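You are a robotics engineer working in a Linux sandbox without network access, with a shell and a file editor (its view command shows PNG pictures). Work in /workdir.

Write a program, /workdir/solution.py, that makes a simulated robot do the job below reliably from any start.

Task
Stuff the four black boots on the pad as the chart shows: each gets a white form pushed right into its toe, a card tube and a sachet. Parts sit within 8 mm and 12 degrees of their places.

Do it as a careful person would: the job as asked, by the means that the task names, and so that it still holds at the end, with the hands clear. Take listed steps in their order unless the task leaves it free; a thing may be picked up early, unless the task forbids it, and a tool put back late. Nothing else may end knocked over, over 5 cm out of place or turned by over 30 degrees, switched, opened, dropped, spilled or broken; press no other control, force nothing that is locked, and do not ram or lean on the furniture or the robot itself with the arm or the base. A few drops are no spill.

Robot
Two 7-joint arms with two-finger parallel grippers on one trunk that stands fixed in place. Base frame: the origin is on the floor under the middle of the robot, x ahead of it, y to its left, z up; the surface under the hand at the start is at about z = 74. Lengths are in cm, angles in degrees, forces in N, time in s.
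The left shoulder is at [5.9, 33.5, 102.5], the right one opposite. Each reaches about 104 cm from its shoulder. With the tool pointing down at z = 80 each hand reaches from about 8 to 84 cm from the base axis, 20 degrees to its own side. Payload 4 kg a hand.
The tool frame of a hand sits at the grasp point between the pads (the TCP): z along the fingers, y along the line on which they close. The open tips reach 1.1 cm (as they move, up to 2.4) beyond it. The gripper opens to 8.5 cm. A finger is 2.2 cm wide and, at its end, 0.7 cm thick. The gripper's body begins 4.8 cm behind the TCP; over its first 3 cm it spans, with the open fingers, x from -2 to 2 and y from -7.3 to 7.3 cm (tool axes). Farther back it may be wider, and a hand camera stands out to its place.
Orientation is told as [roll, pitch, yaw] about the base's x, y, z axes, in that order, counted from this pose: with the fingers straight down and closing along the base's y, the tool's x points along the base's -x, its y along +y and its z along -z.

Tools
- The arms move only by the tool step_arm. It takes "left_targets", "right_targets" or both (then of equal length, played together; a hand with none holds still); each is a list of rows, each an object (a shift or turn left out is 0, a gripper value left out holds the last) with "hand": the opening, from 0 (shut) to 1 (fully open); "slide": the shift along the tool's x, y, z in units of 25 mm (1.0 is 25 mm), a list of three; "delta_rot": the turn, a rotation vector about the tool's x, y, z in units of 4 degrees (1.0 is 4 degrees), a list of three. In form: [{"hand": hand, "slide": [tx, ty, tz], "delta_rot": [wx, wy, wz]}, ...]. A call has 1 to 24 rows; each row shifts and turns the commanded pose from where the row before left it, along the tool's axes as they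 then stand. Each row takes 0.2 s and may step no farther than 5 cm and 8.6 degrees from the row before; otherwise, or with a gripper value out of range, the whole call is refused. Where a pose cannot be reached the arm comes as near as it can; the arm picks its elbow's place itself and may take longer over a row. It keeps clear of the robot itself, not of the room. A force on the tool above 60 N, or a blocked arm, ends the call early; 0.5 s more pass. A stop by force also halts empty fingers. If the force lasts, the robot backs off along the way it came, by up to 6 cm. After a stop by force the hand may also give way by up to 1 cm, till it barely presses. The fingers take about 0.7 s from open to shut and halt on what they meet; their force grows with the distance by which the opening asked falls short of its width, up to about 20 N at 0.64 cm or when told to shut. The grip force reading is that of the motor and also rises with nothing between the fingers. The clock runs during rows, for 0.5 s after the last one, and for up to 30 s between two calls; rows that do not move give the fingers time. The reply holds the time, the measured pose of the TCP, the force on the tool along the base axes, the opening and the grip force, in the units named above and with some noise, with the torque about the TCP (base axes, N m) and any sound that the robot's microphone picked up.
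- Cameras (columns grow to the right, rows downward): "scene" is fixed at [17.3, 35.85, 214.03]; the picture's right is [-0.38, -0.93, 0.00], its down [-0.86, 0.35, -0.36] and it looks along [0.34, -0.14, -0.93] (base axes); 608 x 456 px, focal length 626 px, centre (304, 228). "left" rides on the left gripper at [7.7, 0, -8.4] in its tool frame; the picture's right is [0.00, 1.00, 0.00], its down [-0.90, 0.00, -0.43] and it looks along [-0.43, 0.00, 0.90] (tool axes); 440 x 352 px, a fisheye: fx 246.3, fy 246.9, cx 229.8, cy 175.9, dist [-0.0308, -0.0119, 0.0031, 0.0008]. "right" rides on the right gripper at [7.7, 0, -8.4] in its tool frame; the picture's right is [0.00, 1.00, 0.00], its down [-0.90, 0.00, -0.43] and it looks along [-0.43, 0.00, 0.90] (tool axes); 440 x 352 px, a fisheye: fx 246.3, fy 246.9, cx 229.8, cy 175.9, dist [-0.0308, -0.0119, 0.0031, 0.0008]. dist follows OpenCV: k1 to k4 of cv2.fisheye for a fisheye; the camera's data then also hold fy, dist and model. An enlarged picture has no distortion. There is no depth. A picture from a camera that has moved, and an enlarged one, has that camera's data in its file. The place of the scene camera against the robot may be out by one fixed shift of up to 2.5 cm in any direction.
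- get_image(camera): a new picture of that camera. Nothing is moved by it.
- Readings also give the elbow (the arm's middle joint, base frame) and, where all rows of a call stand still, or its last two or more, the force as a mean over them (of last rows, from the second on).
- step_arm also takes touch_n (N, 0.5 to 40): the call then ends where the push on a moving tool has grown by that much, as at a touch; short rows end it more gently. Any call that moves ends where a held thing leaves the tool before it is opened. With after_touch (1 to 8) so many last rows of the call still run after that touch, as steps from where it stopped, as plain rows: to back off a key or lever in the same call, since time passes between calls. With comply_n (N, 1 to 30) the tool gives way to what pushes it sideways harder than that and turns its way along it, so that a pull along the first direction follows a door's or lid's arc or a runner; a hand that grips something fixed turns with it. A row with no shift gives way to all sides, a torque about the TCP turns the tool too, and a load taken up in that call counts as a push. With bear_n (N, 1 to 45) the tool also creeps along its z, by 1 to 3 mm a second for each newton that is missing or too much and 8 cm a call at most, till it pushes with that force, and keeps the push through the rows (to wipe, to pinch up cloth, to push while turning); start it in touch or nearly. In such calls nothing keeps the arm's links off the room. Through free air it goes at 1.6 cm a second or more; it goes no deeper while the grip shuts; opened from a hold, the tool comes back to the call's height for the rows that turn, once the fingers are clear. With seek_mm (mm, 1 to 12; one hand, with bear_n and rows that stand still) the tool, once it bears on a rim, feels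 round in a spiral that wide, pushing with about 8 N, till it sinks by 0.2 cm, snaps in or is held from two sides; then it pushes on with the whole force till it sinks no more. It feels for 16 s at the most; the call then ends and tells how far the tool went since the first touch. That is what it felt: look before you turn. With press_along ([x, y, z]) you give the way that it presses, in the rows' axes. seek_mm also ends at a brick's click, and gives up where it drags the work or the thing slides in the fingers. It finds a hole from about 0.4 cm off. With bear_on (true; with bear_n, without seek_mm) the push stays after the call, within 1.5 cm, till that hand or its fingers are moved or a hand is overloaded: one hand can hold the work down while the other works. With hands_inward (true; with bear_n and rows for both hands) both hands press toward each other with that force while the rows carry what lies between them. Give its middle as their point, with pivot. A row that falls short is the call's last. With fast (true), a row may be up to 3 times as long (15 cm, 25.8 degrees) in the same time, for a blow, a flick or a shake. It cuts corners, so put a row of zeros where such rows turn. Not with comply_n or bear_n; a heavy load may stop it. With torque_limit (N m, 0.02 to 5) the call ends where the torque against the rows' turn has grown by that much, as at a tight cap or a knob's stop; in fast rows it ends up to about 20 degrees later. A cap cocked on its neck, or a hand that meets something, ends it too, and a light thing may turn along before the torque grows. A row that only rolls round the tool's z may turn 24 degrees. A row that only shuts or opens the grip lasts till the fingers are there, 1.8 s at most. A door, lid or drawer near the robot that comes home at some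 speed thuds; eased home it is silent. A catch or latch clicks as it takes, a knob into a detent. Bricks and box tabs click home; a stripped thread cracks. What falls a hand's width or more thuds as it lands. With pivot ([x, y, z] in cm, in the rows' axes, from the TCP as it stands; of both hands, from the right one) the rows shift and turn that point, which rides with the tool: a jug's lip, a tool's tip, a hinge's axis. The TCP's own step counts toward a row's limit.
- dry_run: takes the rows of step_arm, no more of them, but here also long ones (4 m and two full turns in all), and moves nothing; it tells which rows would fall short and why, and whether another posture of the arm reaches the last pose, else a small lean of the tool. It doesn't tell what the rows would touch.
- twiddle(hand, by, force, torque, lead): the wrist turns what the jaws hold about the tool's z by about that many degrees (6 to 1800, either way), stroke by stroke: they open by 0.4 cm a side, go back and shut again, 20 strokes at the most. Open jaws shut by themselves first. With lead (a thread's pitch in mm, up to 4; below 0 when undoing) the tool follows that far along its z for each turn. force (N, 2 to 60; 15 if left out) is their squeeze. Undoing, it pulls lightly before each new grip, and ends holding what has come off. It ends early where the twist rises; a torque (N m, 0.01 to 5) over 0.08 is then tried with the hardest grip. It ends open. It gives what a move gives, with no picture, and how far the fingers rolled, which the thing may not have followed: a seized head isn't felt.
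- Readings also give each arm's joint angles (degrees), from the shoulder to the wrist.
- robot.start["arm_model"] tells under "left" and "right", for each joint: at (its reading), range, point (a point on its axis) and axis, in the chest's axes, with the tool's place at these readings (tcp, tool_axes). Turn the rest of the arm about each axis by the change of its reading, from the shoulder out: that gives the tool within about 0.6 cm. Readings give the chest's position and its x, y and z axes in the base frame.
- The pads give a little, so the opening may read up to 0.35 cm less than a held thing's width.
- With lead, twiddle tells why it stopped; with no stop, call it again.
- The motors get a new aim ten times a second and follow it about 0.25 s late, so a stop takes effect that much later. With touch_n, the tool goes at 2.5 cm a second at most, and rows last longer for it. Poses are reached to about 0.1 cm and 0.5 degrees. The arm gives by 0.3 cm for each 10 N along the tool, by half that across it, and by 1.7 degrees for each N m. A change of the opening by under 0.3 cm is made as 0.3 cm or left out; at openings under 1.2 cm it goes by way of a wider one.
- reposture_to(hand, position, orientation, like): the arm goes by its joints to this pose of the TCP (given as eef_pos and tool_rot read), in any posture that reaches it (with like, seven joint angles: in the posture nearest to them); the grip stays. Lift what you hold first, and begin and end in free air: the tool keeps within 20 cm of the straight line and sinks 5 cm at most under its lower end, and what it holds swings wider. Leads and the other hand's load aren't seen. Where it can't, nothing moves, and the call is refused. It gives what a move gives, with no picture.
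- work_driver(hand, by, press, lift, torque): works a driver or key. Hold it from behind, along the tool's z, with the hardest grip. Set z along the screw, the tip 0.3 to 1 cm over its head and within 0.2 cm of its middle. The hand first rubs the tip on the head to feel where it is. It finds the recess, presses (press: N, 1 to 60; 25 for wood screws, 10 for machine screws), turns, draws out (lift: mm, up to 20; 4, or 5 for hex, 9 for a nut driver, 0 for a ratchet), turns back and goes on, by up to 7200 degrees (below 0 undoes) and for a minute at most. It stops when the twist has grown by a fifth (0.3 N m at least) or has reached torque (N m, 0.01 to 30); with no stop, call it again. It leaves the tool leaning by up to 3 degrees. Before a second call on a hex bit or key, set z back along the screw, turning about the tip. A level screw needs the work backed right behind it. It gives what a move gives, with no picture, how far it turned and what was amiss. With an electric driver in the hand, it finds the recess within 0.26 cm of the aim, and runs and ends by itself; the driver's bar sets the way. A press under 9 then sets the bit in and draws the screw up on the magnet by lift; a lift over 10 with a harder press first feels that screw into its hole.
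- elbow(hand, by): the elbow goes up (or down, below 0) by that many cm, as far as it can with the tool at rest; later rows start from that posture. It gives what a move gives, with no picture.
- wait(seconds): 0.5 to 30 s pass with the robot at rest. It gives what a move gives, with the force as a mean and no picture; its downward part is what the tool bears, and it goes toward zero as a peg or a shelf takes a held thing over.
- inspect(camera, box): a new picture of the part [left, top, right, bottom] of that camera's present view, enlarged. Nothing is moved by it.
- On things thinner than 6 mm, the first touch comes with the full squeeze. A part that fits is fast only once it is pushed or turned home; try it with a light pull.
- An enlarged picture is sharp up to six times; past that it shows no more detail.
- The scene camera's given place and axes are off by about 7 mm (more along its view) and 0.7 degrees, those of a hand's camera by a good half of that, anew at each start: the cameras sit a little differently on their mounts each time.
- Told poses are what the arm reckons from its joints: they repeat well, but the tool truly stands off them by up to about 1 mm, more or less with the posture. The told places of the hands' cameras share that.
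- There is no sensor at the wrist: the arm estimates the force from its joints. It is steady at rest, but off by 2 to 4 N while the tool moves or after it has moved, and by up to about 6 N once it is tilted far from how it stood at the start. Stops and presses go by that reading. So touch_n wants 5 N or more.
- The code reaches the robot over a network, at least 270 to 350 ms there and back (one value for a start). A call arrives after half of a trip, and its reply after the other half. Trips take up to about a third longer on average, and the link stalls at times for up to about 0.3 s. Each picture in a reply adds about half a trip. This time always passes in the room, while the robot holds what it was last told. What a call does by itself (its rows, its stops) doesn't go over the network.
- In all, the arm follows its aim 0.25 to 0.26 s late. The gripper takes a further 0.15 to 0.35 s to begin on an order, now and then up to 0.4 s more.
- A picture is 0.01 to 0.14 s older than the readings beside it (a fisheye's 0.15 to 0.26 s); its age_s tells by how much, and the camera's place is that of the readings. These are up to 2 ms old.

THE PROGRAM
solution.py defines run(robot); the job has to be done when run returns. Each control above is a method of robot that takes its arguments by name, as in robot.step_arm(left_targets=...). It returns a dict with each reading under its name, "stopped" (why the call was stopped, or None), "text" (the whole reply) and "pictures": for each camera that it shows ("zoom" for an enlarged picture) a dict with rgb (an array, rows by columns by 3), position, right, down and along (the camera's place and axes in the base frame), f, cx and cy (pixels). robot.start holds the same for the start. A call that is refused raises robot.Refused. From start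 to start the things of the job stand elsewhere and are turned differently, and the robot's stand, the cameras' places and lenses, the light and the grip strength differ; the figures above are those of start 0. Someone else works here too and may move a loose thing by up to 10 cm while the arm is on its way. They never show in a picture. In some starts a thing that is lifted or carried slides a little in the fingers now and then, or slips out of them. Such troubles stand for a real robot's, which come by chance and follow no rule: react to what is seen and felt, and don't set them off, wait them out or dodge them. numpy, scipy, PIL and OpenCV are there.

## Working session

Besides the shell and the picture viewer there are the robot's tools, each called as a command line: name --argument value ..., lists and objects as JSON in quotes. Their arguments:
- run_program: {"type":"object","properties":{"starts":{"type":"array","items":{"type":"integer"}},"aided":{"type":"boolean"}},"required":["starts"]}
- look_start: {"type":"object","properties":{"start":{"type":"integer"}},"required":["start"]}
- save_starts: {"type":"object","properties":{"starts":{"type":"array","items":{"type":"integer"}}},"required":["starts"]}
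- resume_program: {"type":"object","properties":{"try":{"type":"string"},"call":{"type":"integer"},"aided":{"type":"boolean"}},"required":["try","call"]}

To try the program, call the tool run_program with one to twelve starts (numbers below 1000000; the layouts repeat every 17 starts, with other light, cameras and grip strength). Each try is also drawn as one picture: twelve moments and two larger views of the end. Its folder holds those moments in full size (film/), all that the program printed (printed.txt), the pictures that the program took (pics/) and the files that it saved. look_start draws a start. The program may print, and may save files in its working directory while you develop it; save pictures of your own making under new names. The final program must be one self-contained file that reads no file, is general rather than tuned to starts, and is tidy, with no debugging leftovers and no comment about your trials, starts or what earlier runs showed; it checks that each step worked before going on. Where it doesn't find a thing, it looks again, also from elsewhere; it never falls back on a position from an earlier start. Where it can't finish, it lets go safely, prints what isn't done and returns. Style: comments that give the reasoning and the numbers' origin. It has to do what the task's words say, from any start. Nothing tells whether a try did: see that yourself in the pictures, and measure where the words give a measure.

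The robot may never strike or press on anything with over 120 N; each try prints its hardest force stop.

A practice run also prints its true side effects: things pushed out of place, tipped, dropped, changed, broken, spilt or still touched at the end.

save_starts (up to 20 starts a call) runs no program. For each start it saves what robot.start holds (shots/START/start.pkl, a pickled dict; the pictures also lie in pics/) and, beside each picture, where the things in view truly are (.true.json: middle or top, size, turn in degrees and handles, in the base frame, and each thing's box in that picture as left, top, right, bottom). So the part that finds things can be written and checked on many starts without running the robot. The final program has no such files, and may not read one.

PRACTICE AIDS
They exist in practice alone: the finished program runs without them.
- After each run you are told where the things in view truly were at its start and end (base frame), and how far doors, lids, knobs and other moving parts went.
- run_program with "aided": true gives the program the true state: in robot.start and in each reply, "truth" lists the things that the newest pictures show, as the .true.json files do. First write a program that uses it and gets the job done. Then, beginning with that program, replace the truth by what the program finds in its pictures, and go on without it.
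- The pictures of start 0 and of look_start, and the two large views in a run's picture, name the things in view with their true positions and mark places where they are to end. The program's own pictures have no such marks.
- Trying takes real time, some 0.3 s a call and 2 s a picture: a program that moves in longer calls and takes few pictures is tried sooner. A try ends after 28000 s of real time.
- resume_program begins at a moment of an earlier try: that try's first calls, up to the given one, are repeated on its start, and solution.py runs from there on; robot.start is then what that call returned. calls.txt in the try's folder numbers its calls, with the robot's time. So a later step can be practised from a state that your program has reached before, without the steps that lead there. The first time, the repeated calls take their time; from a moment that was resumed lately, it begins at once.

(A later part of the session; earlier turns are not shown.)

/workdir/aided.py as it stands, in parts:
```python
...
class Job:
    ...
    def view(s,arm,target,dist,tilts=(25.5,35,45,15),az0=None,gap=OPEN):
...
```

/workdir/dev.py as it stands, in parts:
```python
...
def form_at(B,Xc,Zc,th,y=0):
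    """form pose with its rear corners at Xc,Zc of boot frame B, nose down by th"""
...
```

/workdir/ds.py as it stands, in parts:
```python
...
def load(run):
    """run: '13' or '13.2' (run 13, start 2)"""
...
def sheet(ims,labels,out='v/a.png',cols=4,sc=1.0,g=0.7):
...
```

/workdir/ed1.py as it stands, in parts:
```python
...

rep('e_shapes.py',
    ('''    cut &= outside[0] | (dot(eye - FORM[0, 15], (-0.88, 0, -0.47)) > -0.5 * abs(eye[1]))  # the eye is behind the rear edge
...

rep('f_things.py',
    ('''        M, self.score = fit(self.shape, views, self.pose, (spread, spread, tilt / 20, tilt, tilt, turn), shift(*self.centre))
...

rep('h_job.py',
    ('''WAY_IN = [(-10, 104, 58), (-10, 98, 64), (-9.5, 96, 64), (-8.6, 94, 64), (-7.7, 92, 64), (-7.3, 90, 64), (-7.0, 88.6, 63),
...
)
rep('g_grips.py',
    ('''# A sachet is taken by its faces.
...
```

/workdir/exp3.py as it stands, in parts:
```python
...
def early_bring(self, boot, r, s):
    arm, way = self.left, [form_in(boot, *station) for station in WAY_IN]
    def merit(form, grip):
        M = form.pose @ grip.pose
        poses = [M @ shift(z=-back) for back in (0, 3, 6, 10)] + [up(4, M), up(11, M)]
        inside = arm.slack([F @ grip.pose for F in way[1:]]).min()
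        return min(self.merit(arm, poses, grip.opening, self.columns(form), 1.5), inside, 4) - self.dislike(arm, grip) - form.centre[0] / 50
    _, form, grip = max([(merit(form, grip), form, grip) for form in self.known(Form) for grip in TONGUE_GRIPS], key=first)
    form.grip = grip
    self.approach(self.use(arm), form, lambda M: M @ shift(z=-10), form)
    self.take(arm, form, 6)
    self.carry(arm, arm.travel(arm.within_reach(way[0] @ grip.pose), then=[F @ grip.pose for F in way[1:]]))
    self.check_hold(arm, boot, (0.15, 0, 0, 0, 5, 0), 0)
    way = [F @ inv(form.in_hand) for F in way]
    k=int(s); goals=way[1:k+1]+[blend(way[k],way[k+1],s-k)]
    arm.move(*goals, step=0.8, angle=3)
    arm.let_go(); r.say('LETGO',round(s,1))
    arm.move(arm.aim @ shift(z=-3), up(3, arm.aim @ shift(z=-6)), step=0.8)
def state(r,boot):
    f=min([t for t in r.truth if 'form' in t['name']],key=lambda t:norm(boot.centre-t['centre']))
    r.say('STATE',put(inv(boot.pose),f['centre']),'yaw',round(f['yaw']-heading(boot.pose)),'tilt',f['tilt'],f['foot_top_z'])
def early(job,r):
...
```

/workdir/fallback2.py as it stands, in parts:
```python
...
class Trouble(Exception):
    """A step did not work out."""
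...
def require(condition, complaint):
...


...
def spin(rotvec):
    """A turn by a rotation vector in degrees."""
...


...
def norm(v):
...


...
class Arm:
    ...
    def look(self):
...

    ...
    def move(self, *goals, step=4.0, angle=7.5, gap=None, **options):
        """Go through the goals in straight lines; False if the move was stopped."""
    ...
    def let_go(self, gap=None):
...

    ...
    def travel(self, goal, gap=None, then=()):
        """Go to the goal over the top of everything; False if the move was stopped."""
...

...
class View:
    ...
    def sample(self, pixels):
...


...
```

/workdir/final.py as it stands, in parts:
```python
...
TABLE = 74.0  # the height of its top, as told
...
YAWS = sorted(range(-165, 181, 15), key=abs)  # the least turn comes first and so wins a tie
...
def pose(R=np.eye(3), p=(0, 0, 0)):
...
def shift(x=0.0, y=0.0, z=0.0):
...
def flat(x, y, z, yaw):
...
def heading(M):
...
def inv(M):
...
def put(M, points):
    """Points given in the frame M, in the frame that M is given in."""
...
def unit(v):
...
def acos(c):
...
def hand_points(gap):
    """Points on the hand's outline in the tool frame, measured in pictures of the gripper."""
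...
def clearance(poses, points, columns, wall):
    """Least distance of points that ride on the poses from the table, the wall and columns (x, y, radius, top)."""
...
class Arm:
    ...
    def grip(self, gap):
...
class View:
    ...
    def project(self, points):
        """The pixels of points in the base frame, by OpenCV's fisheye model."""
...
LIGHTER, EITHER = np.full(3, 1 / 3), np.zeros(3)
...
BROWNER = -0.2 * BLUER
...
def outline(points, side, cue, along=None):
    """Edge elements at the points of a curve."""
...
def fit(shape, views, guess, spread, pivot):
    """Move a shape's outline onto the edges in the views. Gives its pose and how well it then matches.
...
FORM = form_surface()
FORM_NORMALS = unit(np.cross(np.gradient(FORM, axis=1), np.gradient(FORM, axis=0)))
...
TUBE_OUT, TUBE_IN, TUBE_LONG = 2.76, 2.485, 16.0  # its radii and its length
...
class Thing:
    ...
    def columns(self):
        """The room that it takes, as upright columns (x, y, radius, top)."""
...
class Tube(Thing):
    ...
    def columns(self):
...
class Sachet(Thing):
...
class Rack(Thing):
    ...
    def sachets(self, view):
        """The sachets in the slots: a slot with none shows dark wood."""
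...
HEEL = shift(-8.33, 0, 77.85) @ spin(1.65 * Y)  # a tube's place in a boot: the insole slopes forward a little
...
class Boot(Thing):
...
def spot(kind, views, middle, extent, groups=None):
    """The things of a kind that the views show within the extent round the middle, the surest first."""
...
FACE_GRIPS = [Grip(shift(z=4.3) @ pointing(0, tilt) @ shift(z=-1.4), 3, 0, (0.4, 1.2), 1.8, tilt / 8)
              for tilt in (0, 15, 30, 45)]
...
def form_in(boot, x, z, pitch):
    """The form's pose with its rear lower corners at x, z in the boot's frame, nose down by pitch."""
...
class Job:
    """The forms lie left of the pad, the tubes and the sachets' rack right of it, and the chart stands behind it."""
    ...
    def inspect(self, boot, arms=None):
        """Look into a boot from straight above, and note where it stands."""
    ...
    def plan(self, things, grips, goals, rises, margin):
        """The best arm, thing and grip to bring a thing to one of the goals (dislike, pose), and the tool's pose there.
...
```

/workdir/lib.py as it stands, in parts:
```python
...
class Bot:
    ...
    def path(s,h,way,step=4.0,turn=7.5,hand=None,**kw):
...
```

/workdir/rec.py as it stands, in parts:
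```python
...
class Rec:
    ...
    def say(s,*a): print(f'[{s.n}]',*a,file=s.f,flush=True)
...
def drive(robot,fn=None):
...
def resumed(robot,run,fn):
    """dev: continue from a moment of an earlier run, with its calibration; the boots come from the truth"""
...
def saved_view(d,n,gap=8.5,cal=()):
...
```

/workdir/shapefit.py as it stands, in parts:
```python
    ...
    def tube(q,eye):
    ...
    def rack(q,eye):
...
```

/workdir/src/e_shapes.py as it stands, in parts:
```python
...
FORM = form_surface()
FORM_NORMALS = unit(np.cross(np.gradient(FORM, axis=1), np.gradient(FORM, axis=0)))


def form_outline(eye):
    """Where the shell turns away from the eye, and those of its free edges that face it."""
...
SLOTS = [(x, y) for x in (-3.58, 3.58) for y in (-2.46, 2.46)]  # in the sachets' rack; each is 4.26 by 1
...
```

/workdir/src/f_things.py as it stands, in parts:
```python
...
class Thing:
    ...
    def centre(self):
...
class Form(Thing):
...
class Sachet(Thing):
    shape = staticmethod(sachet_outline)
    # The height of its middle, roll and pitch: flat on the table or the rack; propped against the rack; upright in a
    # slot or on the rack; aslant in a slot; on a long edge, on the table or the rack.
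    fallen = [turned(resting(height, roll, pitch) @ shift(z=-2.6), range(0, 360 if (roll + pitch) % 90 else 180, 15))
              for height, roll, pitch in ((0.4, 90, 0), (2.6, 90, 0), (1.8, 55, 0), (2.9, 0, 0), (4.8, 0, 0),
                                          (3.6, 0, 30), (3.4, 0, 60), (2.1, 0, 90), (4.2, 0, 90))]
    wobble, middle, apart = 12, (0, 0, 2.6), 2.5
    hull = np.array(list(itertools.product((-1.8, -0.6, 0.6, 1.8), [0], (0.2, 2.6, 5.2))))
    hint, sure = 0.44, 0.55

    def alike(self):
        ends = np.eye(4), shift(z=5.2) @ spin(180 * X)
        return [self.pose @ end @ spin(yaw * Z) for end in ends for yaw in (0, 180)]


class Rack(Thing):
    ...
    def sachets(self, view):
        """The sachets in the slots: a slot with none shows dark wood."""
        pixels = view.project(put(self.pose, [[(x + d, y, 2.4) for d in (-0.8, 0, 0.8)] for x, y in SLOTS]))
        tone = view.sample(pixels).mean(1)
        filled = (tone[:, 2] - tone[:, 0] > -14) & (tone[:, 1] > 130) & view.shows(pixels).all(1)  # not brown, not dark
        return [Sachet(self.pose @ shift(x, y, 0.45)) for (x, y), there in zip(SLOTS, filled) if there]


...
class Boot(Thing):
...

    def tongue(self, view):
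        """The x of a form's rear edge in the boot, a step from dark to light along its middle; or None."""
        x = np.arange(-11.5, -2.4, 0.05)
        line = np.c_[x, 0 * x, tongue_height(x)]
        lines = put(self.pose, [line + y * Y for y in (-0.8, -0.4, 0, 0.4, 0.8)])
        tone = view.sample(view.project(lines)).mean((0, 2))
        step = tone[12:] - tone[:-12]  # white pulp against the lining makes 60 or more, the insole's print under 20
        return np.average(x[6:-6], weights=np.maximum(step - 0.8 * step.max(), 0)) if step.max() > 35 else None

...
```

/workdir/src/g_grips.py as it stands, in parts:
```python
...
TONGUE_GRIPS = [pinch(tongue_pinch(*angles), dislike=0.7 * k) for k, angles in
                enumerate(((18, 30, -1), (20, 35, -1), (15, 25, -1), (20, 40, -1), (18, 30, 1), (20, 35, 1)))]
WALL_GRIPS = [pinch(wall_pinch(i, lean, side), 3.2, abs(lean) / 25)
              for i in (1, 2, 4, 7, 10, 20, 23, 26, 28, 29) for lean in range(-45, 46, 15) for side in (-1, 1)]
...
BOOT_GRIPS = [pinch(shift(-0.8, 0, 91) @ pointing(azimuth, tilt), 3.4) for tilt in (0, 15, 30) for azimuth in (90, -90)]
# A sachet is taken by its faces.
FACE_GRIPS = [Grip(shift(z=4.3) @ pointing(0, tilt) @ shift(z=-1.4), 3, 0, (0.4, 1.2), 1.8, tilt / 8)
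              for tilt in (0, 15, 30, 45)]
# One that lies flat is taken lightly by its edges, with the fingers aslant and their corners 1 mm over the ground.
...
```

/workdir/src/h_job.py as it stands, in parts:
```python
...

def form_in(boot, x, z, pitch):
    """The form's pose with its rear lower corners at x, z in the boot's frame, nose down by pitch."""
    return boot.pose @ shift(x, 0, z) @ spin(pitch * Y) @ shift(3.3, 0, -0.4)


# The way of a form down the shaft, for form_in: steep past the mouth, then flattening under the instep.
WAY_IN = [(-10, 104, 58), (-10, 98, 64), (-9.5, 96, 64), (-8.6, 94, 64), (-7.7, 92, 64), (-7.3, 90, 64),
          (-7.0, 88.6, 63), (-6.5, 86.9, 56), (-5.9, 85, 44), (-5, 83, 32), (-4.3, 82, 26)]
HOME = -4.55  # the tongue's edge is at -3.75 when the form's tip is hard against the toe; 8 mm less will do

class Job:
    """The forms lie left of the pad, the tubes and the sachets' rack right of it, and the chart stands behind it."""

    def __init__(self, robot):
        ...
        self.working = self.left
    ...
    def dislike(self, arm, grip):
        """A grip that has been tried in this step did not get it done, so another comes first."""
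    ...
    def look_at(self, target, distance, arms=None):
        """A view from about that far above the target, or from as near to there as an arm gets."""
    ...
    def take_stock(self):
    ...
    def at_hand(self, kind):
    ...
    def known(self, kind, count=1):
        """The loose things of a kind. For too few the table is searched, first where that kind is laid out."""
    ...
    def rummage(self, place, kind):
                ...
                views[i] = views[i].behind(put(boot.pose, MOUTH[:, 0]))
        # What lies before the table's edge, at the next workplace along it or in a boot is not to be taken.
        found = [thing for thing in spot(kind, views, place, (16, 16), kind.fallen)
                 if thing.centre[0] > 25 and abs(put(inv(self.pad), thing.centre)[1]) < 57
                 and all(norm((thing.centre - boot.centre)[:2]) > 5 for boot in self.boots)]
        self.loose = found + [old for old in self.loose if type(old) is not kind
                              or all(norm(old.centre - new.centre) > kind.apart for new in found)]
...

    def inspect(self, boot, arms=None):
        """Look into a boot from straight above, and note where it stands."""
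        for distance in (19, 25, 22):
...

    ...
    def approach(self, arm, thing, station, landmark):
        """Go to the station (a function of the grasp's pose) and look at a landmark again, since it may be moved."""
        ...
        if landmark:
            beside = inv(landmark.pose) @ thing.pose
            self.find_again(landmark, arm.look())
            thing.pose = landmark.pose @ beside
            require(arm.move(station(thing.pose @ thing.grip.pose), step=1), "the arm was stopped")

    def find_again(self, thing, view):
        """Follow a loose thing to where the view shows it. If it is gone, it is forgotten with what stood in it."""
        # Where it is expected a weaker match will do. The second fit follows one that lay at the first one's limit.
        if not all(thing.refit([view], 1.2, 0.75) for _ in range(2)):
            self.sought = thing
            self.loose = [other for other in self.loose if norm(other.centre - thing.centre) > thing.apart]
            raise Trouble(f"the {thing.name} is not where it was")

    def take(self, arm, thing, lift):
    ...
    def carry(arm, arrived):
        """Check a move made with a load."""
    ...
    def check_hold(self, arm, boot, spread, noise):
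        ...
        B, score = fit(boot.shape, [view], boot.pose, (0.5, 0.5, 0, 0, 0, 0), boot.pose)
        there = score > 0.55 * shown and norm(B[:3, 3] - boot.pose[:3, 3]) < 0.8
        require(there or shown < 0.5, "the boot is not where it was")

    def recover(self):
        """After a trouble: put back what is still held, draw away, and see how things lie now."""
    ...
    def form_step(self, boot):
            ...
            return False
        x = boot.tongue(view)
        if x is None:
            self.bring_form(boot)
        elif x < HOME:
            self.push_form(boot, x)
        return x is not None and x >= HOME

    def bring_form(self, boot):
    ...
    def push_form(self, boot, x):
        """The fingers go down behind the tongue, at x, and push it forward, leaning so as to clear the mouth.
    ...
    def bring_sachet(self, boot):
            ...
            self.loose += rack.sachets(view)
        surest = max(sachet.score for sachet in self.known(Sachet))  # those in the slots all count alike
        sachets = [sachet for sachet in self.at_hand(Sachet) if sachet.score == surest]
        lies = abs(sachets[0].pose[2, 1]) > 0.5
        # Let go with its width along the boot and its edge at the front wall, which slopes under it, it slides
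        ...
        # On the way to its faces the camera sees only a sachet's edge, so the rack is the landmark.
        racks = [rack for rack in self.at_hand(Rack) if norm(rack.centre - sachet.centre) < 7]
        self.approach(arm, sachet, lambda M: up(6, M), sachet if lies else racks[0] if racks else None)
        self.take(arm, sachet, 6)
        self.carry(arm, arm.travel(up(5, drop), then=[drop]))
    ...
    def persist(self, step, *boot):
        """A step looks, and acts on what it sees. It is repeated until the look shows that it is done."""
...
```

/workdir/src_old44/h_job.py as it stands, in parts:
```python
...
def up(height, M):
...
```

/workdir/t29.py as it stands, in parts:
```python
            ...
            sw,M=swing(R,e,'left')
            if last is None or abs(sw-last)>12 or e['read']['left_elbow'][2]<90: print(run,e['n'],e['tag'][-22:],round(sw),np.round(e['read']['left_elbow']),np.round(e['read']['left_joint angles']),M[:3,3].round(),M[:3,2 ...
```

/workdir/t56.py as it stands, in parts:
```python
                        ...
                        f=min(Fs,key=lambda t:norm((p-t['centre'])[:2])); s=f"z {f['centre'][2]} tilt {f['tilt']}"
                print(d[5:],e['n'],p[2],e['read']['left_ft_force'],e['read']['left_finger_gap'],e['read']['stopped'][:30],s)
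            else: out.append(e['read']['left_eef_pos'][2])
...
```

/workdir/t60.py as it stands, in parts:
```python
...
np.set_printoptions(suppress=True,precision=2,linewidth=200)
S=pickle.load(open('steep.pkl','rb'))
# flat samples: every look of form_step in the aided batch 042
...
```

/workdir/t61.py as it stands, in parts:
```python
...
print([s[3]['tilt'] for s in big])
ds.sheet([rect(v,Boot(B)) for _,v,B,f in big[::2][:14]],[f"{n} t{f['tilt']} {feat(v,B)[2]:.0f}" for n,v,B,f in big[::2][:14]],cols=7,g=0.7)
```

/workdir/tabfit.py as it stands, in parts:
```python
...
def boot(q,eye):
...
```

View /workdir/v/a.png

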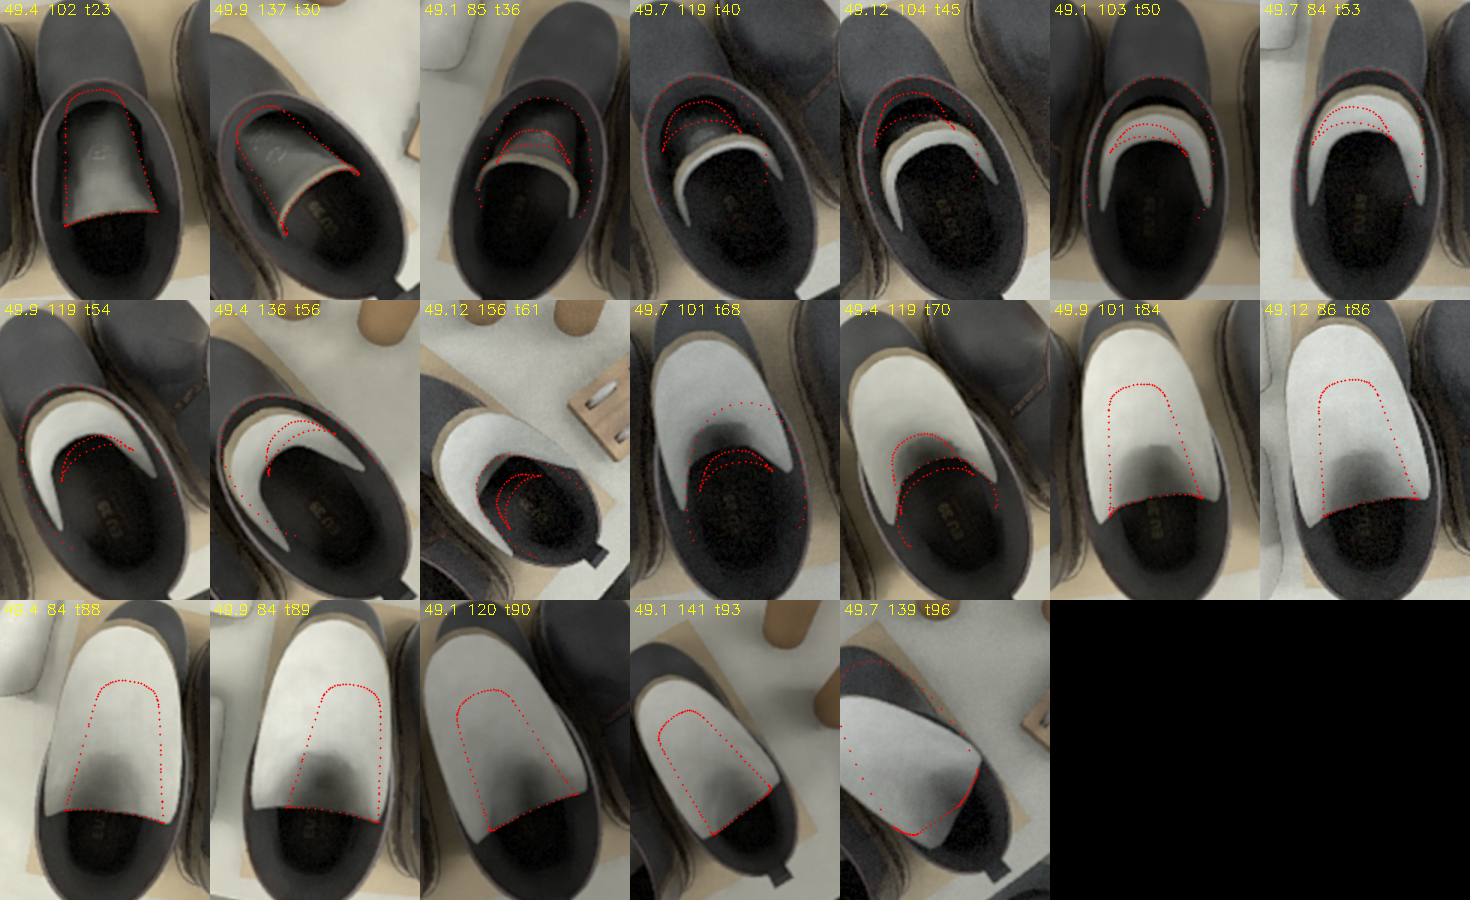

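```bash
cd /workdir && cat > t62.py <<'EOF'
import ds,re,cv2,numpy as np,pickle,glob,time,sys
from final import *
np.set_printoptions(suppress=True,precision=1,linewidth=200)
S=pickle.load(open('steep.pkl','rb'))
TH=float(sys.argv[1]); ZS=float(sys.argv[2])
STUCK=[(-7.5,z,p) for z,p in ((82,30),(83.8,40),(85.3,50),(86.6,60),(87.6,70),(88.9,80),(90.3,90))]+[(-9,92,62),(-9.5,95,62)]
N=FORM_NORMALS[0]
ARCH=np.vstack([outline(FORM[0],-0.3*N,LIGHTER),outline(FORM[0]-TH*N,0.3*N,2*BROWNER)])
def stuck(boot,view):
    res=[]; view=copy.copy(view); view.tone=np.maximum(view.tone,110)
    for st in STUCK:
        G=form_in(boot,*st)
        res.append(fit(lambda eye:ARCH,[view],G,(0.8,0.8,ZS,6,5,12),pose(boot.pose[:3,:3],put(G,(-4,0,4)))))
    return res
ims=[];lab=[]
for n,v,B,f in S:
    t=time.time(); boot=Boot(B); res=stuck(boot,v); M,s=max(res,key=lambda r:r[1])
    print(n,'true',f['tilt'],round(f['yaw']-heading(B)),'est',round(acos(M[2,2])),round(heading(inv(B)@M)),'err',put(inv(B),put(M,(0,0,4.9)))-put(inv(B),f['centre']),f'{s:.2f}',(np.array([r[1] for r in res])*100).round(),f'{time.time()-t:.1f}','top',put(M,FORM[0])[:,2].max().round(1),f['foot_top_z'][1])
    im=cv2.resize(v.rgb,None,fx=2,fy=2,interpolation=cv2.INTER_CUBIC)
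    for p in v.project(put(M,ARCH[:,0])): cv2.circle(im,tuple((p*2+0.5).round().astype(int).tolist()),1,(255,0,0),-1)
    ims.append(im[80:480,320:600]); lab.append(f"{n} t{f['tilt']}")
ds.sheet(ims,lab,cols=7,sc=0.75,g=0.7)
EOF
python t62.py 0.35 0.3
```

```text
49.4 102 true 23 2 est 66 -21 err [-2.1 -1.   6.7] 0.33 [26. 25. 20. 27. 27. 16. 20. 33. 13.] 1.4 top 99.6 91.4
49.9 137 true 30 3 est 28 2 err [ 0.9  0.  -1.7] 0.87 [87. 87. 14. 17. 18.  5. 16. 18. 13.] 1.1 top 90.3 92.5
49.1 85 true 36 3 est 34 5 err [ 0.9  0.4 -0.6] 0.59 [59. 59. 54. 30. 29. 18. 24. 23. 18.] 1.2 top 92.4 93.4
49.7 119 true 40 1 est 41 0 err [ 0.6 -0.1 -0.5] 0.58 [41. 58. 56. 27. 27. 21. 22. 38. 22.] 1.1 top 93.2 93.9
49.12 104 true 45 3 est 43 1 err [ 1.  -0.2 -0.3] 0.59 [44. 59. 56. 23. 26. 16. 21. 35. 21.] 1.2 top 93.9 94.5
49.1 103 true 50 3 est 54 7 err [0.1 0.3 0. ] 0.53 [14. 42. 53. 50. 19. 20. 21. 40. 18.] 1.4 top 94.8 94.9
49.7 84 true 53 4 est 54 16 err [0.3 0.7 0.6] 0.46 [ 8. 24. 45. 46. 45. 15. 16. 15. 17.] 1.2 top 95.5 95.1
49.9 119 true 54 4 est 58 -6 err [-0.1 -0.6 -0.2] 0.51 [ 8. 21. 51. 51. 50. 34. 19. 44. 19.] 1.3 top 94.7 95.0
49.4 136 true 56 7 est 58 -1 err [ 0.4 -0.4 -0.1] 0.49 [ 8. 15. 49. 48. 46. 18. 34. 49. 19.] 1.3 top 95.0 95.2
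49.12 156 true 61 5 est 60 14 err [-0.2  0.6  2.6] 0.48 [10. 15. 37. 47. 33. 43. 45. 41. 48.] 1.4 top 103.3 100.8
49.7 101 true 68 12 est 75 20 err [-0.4  0.1 -0.2] 0.47 [ 7. 12. 37. 41. 47. 46. 47. 36. 19.] 1.2 top 94.7 95.1
49.4 119 true 70 -7 est 86 2 err [-1.8  0.5  0.8] 0.48 [ 3. 11. 42. 39. 47. 46. 48. 30. 16.] 1.7 top 95.1 95.0
49.9 101 true 84 19 est 87 44 err [-0.3  0.   0.1] 0.49 [11. 11. 15. 23. 48. 49. 48. 40. 27.] 1.5 top 94.8 94.8
49.12 86 true 86 43 est 90 93 err [-0.2 -0.   0.1] 0.48 [ 9. 11. 16. 17. 47. 47. 48. 44. 16.] 1.3 top 94.8 94.9
49.4 84 true 88 67 est 92 139 err [-0.3 -0.1  0. ] 0.46 [14. 14. 17. 21. 45. 46. 46. 33. 15.] 1.7 top 94.7 94.9
49.9 84 true 89 43 est 93 159 err [-0.4  0.   0.2] 0.48 [11. 11. 15. 20. 22. 47. 48. 39. 17.] 1.4 top 94.8 94.8
49.1 120 true 90 99 est 92 132 err [-0.  -0.1  0.2] 0.48 [ 7. 10. 14. 44. 45. 48. 48. 47. 15.] 1.4 top 95.1 95.0
49.1 141 true 93 147 est 110 -180 err [-0.8 -0.3  0. ] 0.54 [11. 13. 11. 33. 50. 54. 54. 44. 40.] 1.5 top 93.4 95.5
49.7 139 true 96 157 est 104 -162 err [-0.2 -0.7 -0.2] 0.50 [12. 16.  8. 16. 33. 49. 50. 23. 39.] 1.9 top 94.8 96.9
```

View /workdir/v/a.png

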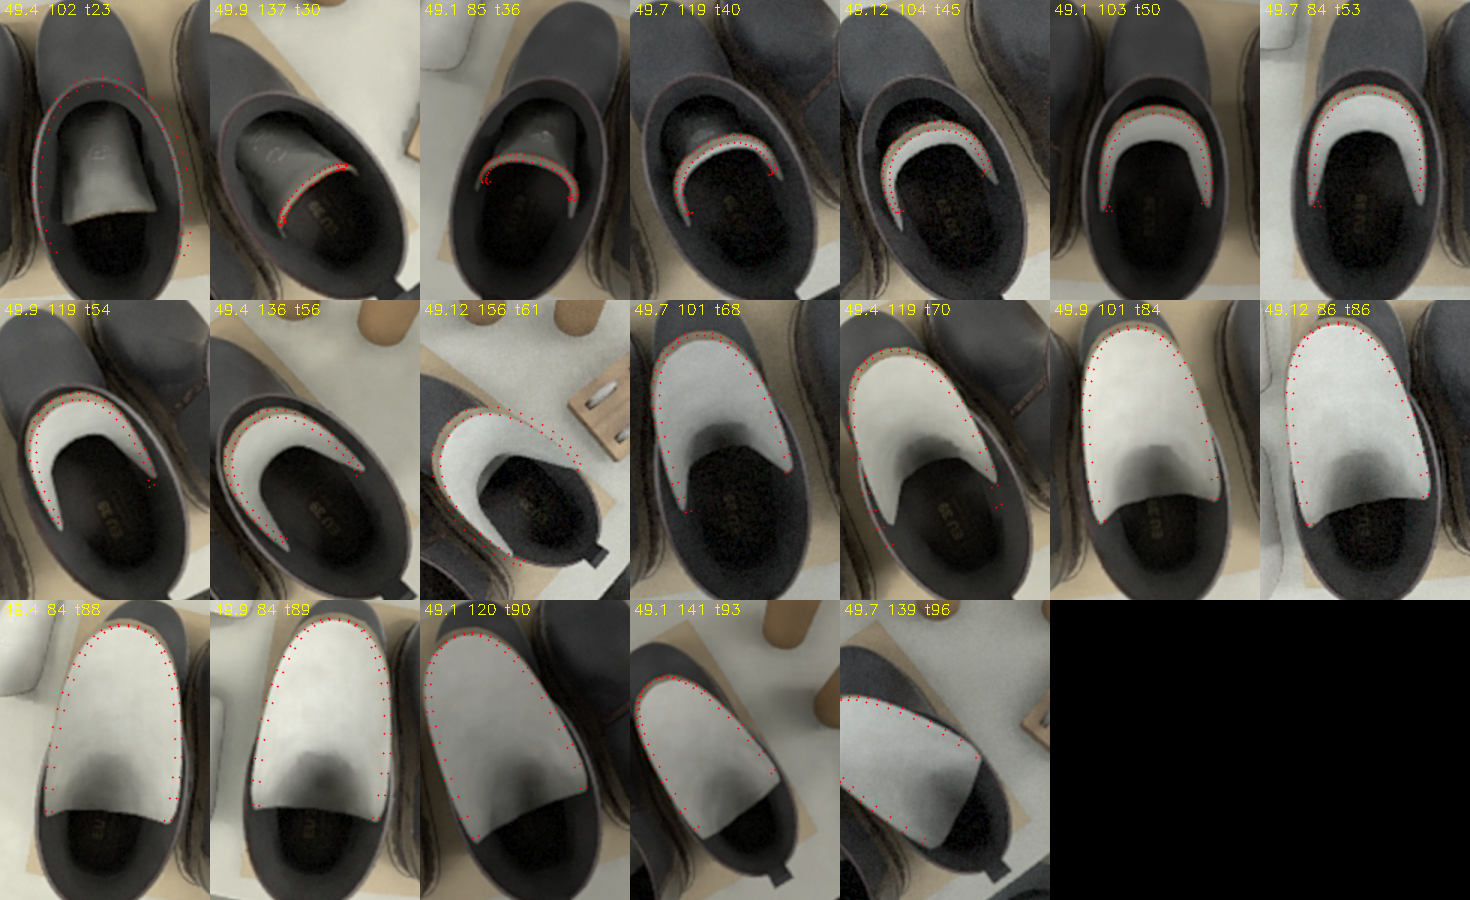

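```bash
cd /workdir && cat > solution.py <<'EOF'
import sys; sys.path.insert(0,'/workdir')
from rec import resumed
from final import *
def go(job,r):
    arm=job.left
    print(r.start.get('stopped'), r.start['left_ft_force'],r.start['left_wrist_torque'],r.start['left_joint angles'],r.start['left_elbow'])
    print(arm.pose, arm.gap)
    T=r.get_image(camera='left')['truth']; print([(t['name'],t['centre'],t['tilt']) for t in T if 'sachet' in t['name']])
    r.inspect(camera='scene',box=[270,130,470,280])
    P=put(arm.pose,hand_points(arm.gap)); print('lowest',P[P[:,2].argmin()],[clearance([arm.pose],hand_points(arm.gap),b.columns(),90) for b in job.boots])
def run(robot): resumed(robot,'45.112',go)
EOF
```

```text
(no output)
```

resume_program --try "045_start112" --call 446 --aided true

```text
start 112: the program ran to its end; ended at 920 s after 3 calls; force stops 0; side effects: stuff boot is still touched; picture: runs/050_start112/film.png
truly, at the start (base frame, cm): marked boot pad middle [47.2, 26.5, 74.2], turned -90.0 degrees; left black boot middle [47.1, 44.7, 84.2], turned 0.0 degrees; right black boot middle [47.1, 33.5, 84.2], turned 0.0 degrees; left black boot middle [47.1, 19.5, 84.2], turned 0.0 degrees; right black boot middle [47.1, 8.3, 84.2], turned 0.0 degrees; white shoe form middle [36.6, 58.4, 78.9], turned 1.0 degrees; card tube middle [48.9, -6.9, 82.0], turned 105.0 degrees; silica gel sachet middle [35.0, -9.9, 77.1], turned -100.0 degrees; white shoe form middle [37.5, 69.4, 78.9], turned 4.0 degrees; card tube middle [46.7, -27.0, 82.0], turned 95.0 degrees; silica gel sachet middle [33.8, -17.0, 77.1], turned -100.0 degrees; white shoe form middle [57.8, 58.8, 78.9], turned -3.0 degrees; card tube middle [66.5, -4.1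, 82.0], turned 151.0 degrees; silica gel sachet middle [39.9, -10.8, 77.1], turned -100.0 degrees; white shoe form middle [57.0, 70.0, 78.9], turned -18.0 degrees; card tube middle [56.9, -16.2, 82.0], turned 41.0 degrees
truly, at the end (base frame, cm): marked boot pad middle [47.3, 26.5, 74.2], turned -90.0 degrees; left black boot middle [47.2, 44.7, 84.2], turned 0.0 degrees; right black boot middle [47.2, 33.6, 84.2], turned 0.0 degrees; left black boot middle [47.2, 19.5, 84.2], turned 0.0 degrees; right black boot middle [46.7, -2.6, 80.2], turned -13.0 degrees; white shoe form middle [50.8, 44.7, 81.4], turned -1.0 degrees; card tube middle [48.4, -6.9, 82.0], turned 107.0 degrees; white shoe form middle [50.9, 33.4, 81.4], turned 1.0 degrees; card tube middle [37.5, -9.0, 79.3], turned 173.0 degrees; silica gel sachet middle [33.5, -17.1, 77.1], turned -100.0 degrees; white shoe form middle [50.8, 19.6, 81.4], turned 3.0 degrees; card tube middle [39.1, 33.5, 85.7], turned 127.0 degrees; silica gel sachet middle [40.2, -10.8, 77.1], turned -100.0 degrees; white shoe form middle [46.4, -0.6, 79.8], turned -23.0 degrees; card tube middle [39.0, 19.6, 85.7], turned 86.0 degrees; silica gel sachet middle [39.0, -17.9, 77.1], turned -100.0 degrees
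stopped in row 2 (left hand): the force on the tool changed by as much as was asked; the commanded pose now lies on the row's line, as far along as the tool got [0.7, 1.0, 6.9] [-0.02, 0.06, 0.2] [63.1, 59.0, -23.9, 70.8, 52.2, 96.7, 24.7] [22.79, 1.2, 124.39]
[[-0.33 -0.82  0.46 36.06]
 [-0.57  0.57  0.59 -6.41]
 [-0.75 -0.07 -0.66 86.21]
 [ 0.    0.    0.    1.  ]] 3.0
[('silica gel sachet', [45.0, 0.3, 76.5], 96), ('silica gel sachet', [33.5, -17.1, 77.1], 13), ('silica gel sachet', [40.2, -10.8, 77.1], 13)]
lowest [ 27.94 -14.98  83.42] [np.float64(9.422674917451886), np.float64(9.422674917451886), np.float64(9.422674917451886), np.float64(9.422674917451886)]
cpu 0 calls 3 t 918.4
```

```bash
cd /workdir && cat > t63.py <<'EOF'
import rec,ds,pickle,numpy as np
from final import *
np.set_printoptions(suppress=True,precision=2,linewidth=200)
R=ds.load('45.112'); d=R['dir']
class Rb: start=R['start']; Refused=ValueError
job=Job(Rb()); job.use=lambda a:a
job.boots=[Boot(flat(*t['centre'][:2],0,t['yaw'])) for t in R['start']['truth'] if 'black boot' in t['name']]
for b in job.boots: b.tube=Tube(b.pose@HEEL)
job.pad=flat(47.2,26.5,0,0)
v=rec.saved_view(d,556,8.5,R['cal']['right']); rack=spot(Rack,[v],(37,-14),(6,6))[0]; print(rack.centre,heading(rack.pose))
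n=np.array([-0.82,0.58,0]); n=unit(n); x=-Z; z=np.cross(x,n)
s=Sachet(pose(np.c_[x,n,z],(36.78,-3.7,75.99))@shift(z=-2.6)); job.loose=[s,rack]+rack.sachets(v)
boot=job.boots[2]; top=put(boot.tube.pose,TUBE_LONG*Z)
goals=[(abs((yaw+90)%180-90)/10,flat(*top,heading(boot.pose)+yaw)@shift(z=-2.5)) for yaw in YAWS]
arm,s,drop=job.plan([s],FACE_GRIPS,goals,(7,7),0.1); T=s.pose@s.grip.pose; print(arm.side,T,s.grip.dislike)
H=hand_points(3); P=put(T,H); print('lowest',P[P[:,2].argmin()])
for t in job.boots+job.loose[1:]: print(t.name,clearance([T],H[np.argsort(put(T,H)[:,2])[:]],t.columns(),90), np.maximum(np.hypot(P[:,None,0]-t.columns()[:,0],P[:,None,1]-t.columns()[:,1])-t.columns()[:,2],P[:,None,2]-t.columns()[:,3]).min())
EOF
python t63.py
```

```text
[ 36.16 -14.51  76.  ] 76.05922865037428
left [[-0.41 -0.82  0.41 35.23]
 [-0.58  0.58  0.58 -5.9 ]
 [-0.71  0.   -0.71 76.98]
 [ 0.    0.    0.    1.  ]] 5.625
lowest [37.49 -6.42 74.54]
boot 0.540368300947307 43.79510501999718
boot 0.540368300947307 32.6969272050489
boot 0.540368300947307 18.96427624768624
boot 0.540368300947307 8.045036575073144
rack -0.04563827762127093 -0.04563827762127093
sachet 0.540368300947307 2.1581928111028126
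sachet 0.540368300947307 1.7842129713574684
```

```bash
cd /workdir && cp -r src src_old45 && cat > edlib.py <<'EOF'
def rep(f, *pairs):
    s = open('/workdir/src/' + f).read()
    for a, b in pairs:
        assert s.count(a) == 1, (f, a, s.count(a))
        s = s.replace(a, b)
    open('/workdir/src/' + f, 'w').write(s)
EOF
cat > ed2.py <<'EOF'
from edlib import rep
rep('e_shapes.py',
('''FORM_NORMALS = unit(np.cross(np.gradient(FORM, axis=1), np.gradient(FORM, axis=0)))
''','''FORM_NORMALS = unit(np.cross(np.gradient(FORM, axis=1), np.gradient(FORM, axis=0)))
FORM_FOOT = np.array([-3.3, 0, 0.4])  # between its rear lower corners
FORM_ARCH = outline(FORM[0], -0.3 * FORM_NORMALS[0], LIGHTER)  # its rear edge, from behind and against a boot
'''))
rep('f_things.py',
('''    hint, sure = 0.44, 0.55
''','''    hint, sure = 0.44, 0.55
    racked = False  # it stands in its slot untouched, so that the rack tells its pose
'''),
('''        return [Sachet(self.pose @ shift(x, y, 0.45)) for (x, y), there in zip(SLOTS, filled) if there]
''','''        sachets = [Sachet(self.pose @ shift(x, y, 0.45)) for (x, y), there in zip(SLOTS, filled) if there]
        for sachet in sachets:
            sachet.racked = True
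        return sachets
'''),
('''    def tongue(self, view):
''','''    def form_at(self, x, z, pitch):
        """A form's pose with its rear lower corners at x, z in the boot's frame, nose down by pitch."""
        return self.pose @ shift(x, 0, z) @ spin(pitch * Y) @ shift(*-FORM_FOOT)

    def is_choked(self, view):
        """Whether a form sticks in the shaft. Its walls then show at the sides, which are else dark lining."""
        sides = list(itertools.product(np.arange(-8, -4, 0.1), (-2.45, -2.3, -2.15, 2.15, 2.3, 2.45), [91]))
        return view.sample(view.project(put(self.pose, sides))).mean(-1).max() > 125  # lining is under 100, pulp over 150

    def stuck_form(self, views):
        """The form that sticks in the shaft: it has its tip on the insole at some pitch, or is wedged higher up."""
        views = [copy.copy(view) for view in views]
        for view in views:
            view.tone = np.maximum(view.tone, 110)  # this blots out the boot's own edges
        stands = [(-7.5, 77.5 + 0.15 * pitch, pitch) for pitch in range(30, 100, 10)] + [(-9, 92, 62), (-9.5, 95, 62)]
        M, score = max((fit(lambda eye: FORM_ARCH, views, M, (0.8, 0.8, 0.8, 6, 5, 12),
                            pose(self.pose[:3, :3], put(M, (-4, 0, 4))))
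                        for M in itertools.starmap(self.form_at, stands)), key=lambda result: result[1])
        require(score > 0.55, "what sticks in the boot cannot be made out")
        form = Form(M)
        form.score = score
        return form

    def tongue(self, view):
'''))
rep('g_grips.py', ('for tilt in (0, 15, 30, 45)]','for tilt in (0, 15, 30, 45, 60)]'),
('# A sachet is taken by its faces.\n','# A sachet is taken by its faces. The steep tilts serve for one that stands on a long edge.\n'))
rep('h_job.py',
('''def form_in(boot, x, z, pitch):
    """The form's pose with its rear lower corners at x, z in the boot's frame, nose down by pitch."""
    return boot.pose @ shift(x, 0, z) @ spin(pitch * Y) @ shift(3.3, 0, -0.4)


# The way of a form down the shaft, for form_in:''','''# The way of a form down the shaft, for Boot.form_at:'''),
('''        # What lies before the table's edge, at the next workplace along it or in a boot is not to be taken.
        found = [thing for thing in spot(kind, views, place, (16, 16), kind.fallen)
                 if thing.centre[0] > 25 and abs(put(inv(self.pad), thing.centre)[1]) < 57
                 and all(norm((thing.centre - boot.centre)[:2]) > 5 for boot in self.boots)]
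''','''        found = list(filter(self.is_loose, spot(kind, views, place, (16, 16), kind.fallen)))
'''),
('''    def inspect(self, boot, arms=None):
''','''    def is_loose(self, find):
        """Whether a find can be a thing to take, and is not better known already."""
        def near(things, distance):
            return any(norm((find.centre - thing.centre)[:2]) < distance for thing in things)

        # The table begins 25 cm ahead at the nearest, and the next workplace on it 57 cm from the pad's middle.
        here = find.centre[0] > 25 and abs(put(inv(self.pad), find.centre)[1]) < 57
        borne = put(find.pose, find.hull)[:, 2].min() < TABLE + 1.5 or near(self.at_hand(Rack), 10)
        racked = [sachet for sachet in self.at_hand(Sachet) if sachet.racked]
        return here and borne and not near(self.boots, 5) and not near(racked, 2)

    def inspect(self, boot, arms=None):
'''),
('''            beside = inv(landmark.pose) @ thing.pose
            self.find_again(landmark, arm.look())
            thing.pose = landmark.pose @ beside
''','''            self.find_again(landmark, arm.look())
'''),
('''        """Follow a loose thing to where the view shows it. If it is gone, it is forgotten with what stood in it."""
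''','''        """Follow a loose thing, with what stands in it, to where the view shows it. If it is gone, it is forgotten."""
        group = [(other, inv(thing.pose) @ other.pose) for other in self.loose
                 if other is thing or type(thing) is Rack and type(other) is Sachet and other.racked]
'''),
('''            self.loose = [other for other in self.loose if norm(other.centre - thing.centre) > thing.apart]
            raise Trouble(f"the {thing.name} is not where it was")
''','''            self.loose = [other for other in self.loose if other not in dict(group)]
            raise Trouble(f"the {thing.name} is not where it was")
        for other, within in group:
            other.pose = thing.pose @ within
'''),
('score > 0.55 * shown','score > 0.45 * shown'),
('''        x = boot.tongue(view)
        if x is None:
            self.bring_form(boot)
        elif x < HOME:
            self.push_form(boot, x)
        return x is not None and x >= HOME
''','''        if boot.is_choked(view):
            self.unstick_form(boot, view)
        elif (x := boot.tongue(view)) is None:
            self.bring_form(boot)
        elif x < HOME:
            self.push_form(boot, x)
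        else:
            return True
'''),
('[form_in(boot, *station) for station in WAY_IN]','[boot.form_at(*station) for station in WAY_IN]'),
('''        way = [F @ inv(form.in_hand) for F in way]
        self.carry(arm, arm.move(way[1], step=1.5))
        arm.move(*way[2:], step=0.5, angle=3, touch_n=8)
        self.carry(arm, put(arm.pose, form.in_hand[:3, 3])[2] < 84)  # from here on it slides down by itself
        arm.let_go()
        arm.move(arm.aim @ shift(z=-3), up(3, arm.aim @ shift(z=-6)), step=0.8)
''','''        self.carry(arm, arm.move(way[1] @ inv(form.in_hand), step=1.5))
        self.lead_form(arm, boot, WAY_IN[2:])

    def lead_form(self, arm, boot, stations):
        """Lead the held form down through the stations and let go. From the last of WAY_IN it slides on by itself."""
        form = arm.load
        for _ in range(2):  # the force estimate is rough, so a mere brush with the lining can end the first go
            way = [boot.form_at(*station) @ inv(form.in_hand) for station in lower(stations, arm.aim @ form.in_hand)]
            arrived = arm.move(*way, step=0.5, angle=3, touch_n=8)
            self.carry(arm, True)
            if arrived:
                break
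        arm.let_go()
        arm.move(arm.aim @ shift(z=-3), up(3, arm.aim @ shift(z=-6)), step=0.8)

    def unstick_form(self, boot, view):
        """A form that slips or is let go early sticks in the shaft. It is taken again and led on."""
        arm = self.left
        form = boot.stuck_form([view, self.look_at(put(boot.pose, (-14, 0, 91)), 21, [arm])])
        rest = lower(WAY_IN, form.pose)

        def choice(grip, stations, room):
            M = form.pose @ grip.pose
            poses = [M @ shift(z=-5), M] + [boot.form_at(*station) @ grip.pose for station in stations]
            return self.merit(arm, poses, grip.opening, room, 0.3) - self.dislike(arm, grip), grip, stations

        # A tongue that leans far out over the toe may be out of reach. The form is then first tipped back by a wall.
        best, form.grip, stations = max((choice(grip, rest, self.columns(boot)) for grip in TONGUE_GRIPS), key=first)
        if best < -2 and (steep := [(x, z, pitch) for x, z, pitch in rest if pitch > 50]):
            best, form.grip, stations = max((choice(grip, steep, self.columns()) for grip in WALL_GRIPS), key=first)
        require(best > -12, "the arm does not get at the form in the boot")
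        self.tried.append((arm, id(form.grip)))
        goal = form.pose @ form.grip.pose
        require(arm.travel(goal @ shift(z=-5), 3.2, [goal]), "the arm was stopped")
        self.take(arm, form, 0)
        self.lead_form(arm, boot, stations)
'''),
('''        surest = max(sachet.score for sachet in self.known(Sachet))  # those in the slots all count alike
        sachets = [sachet for sachet in self.at_hand(Sachet) if sachet.score == surest]
''','''        # One that has been dropped comes last, when the others are out of its way.
        sachets = self.known(Sachet)
        sachets = [sachet for sachet in sachets if sachet.racked] or [max(sachets, key=lambda sachet: sachet.score)]
'''),
('''        racks = [rack for rack in self.at_hand(Rack) if norm(rack.centre - sachet.centre) < 7]
        self.approach(arm, sachet, lambda M: up(6, M), sachet if lies else racks[0] if racks else None)
''','''        landmark = self.known(Rack)[0] if sachet.racked else sachet if lies else None
        self.approach(arm, sachet, lambda M: up(6, M), landmark)
'''),
('''class Job:
''','''def lower(stations, M):
    """The stations that a form at this pose still has to pass."""
    return [(x, z, pitch) for x, z, pitch in stations if z < put(M, FORM_FOOT)[2]] or stations[-1:]


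class Job:
'''),
)
EOF
python ed2.py && ./build.sh && python -c "import final" && awk 'length>120{print FILENAME": "FNR": "length": "$0}' src/*.py; sed -n 1,16p src/h_job.py
python - <<'EOF'
s=open('/workdir/exp3.py').read()
s=s.replace('form_in(boot, *station)','boot.form_at(*station)')
s+='''
def early2(job,r):
    rng=np.random.default_rng(int(abs(r.start['left_eef_pos'][0])*100))
    f0=Boot.stuck_form
    def f1(b,views):
        form=f0(b,views); f=min([t for t in r.truth if 'form' in t['name']],key=lambda t:norm(b.centre-t['centre']))
        r.say('STUCK',f'{form.score:.2f}','true',f['tilt'],'est',round(acos(form.pose[2,2])),'err',put(inv(b.pose),put(form.pose,(0,0,4.9)))-put(inv(b.pose),f['centre']),'top',round(put(form.pose,FORM[0])[:,2].max()-f['foot_top_z'][1],1)); return form
    Boot.stuck_form=f1
    job.take_stock()
    for boot,s in zip(job.boots,rng.permutation([rng.uniform(0,1.5),rng.uniform(1.5,5),rng.uniform(5,7.3),rng.uniform(7.3,9)])):
        try: early_bring(job,boot,r,s)
        except Trouble as e: r.say('FAILED',e); job.recover()
        ok=job.persist(job.form_step,boot); r.say('RESULT',ok); state(r,boot)
'''
open('/workdir/exp3.py','w').write(s)
EOF
sed -i 's/exp3.early)/exp3.early2)/' solution.py; cat > solution.py <<'EOF'
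import sys; sys.path.insert(0,'/workdir')
from rec import drive
import exp3
def run(robot): drive(robot,exp3.early2)
EOF
```

```text
src/f_things.py: 158: 122:         return view.sample(view.project(put(self.pose, sides))).mean(-1).max() > 125  # lining is under 100, pulp over 150


# ---------------------------------------------------------------- the job

# The way of a form down the shaft, for Boot.form_at: steep past the mouth, then flattening under the instep.
WAY_IN = [(-10, 104, 58), (-10, 98, 64), (-9.5, 96, 64), (-8.6, 94, 64), (-7.7, 92, 64), (-7.3, 90, 64),
          (-7.0, 88.6, 63), (-6.5, 86.9, 56), (-5.9, 85, 44), (-5, 83, 32), (-4.3, 82, 26)]
HOME = -4.55  # the tongue's edge is at -3.75 when the form's tip is hard against the toe; 8 mm less will do


def lower(stations, M):
    """The stations that a form at this pose still has to pass."""
    return [(x, z, pitch) for x, z, pitch in stations if z < put(M, FORM_FOOT)[2]] or stations[-1:]


class Job:
```

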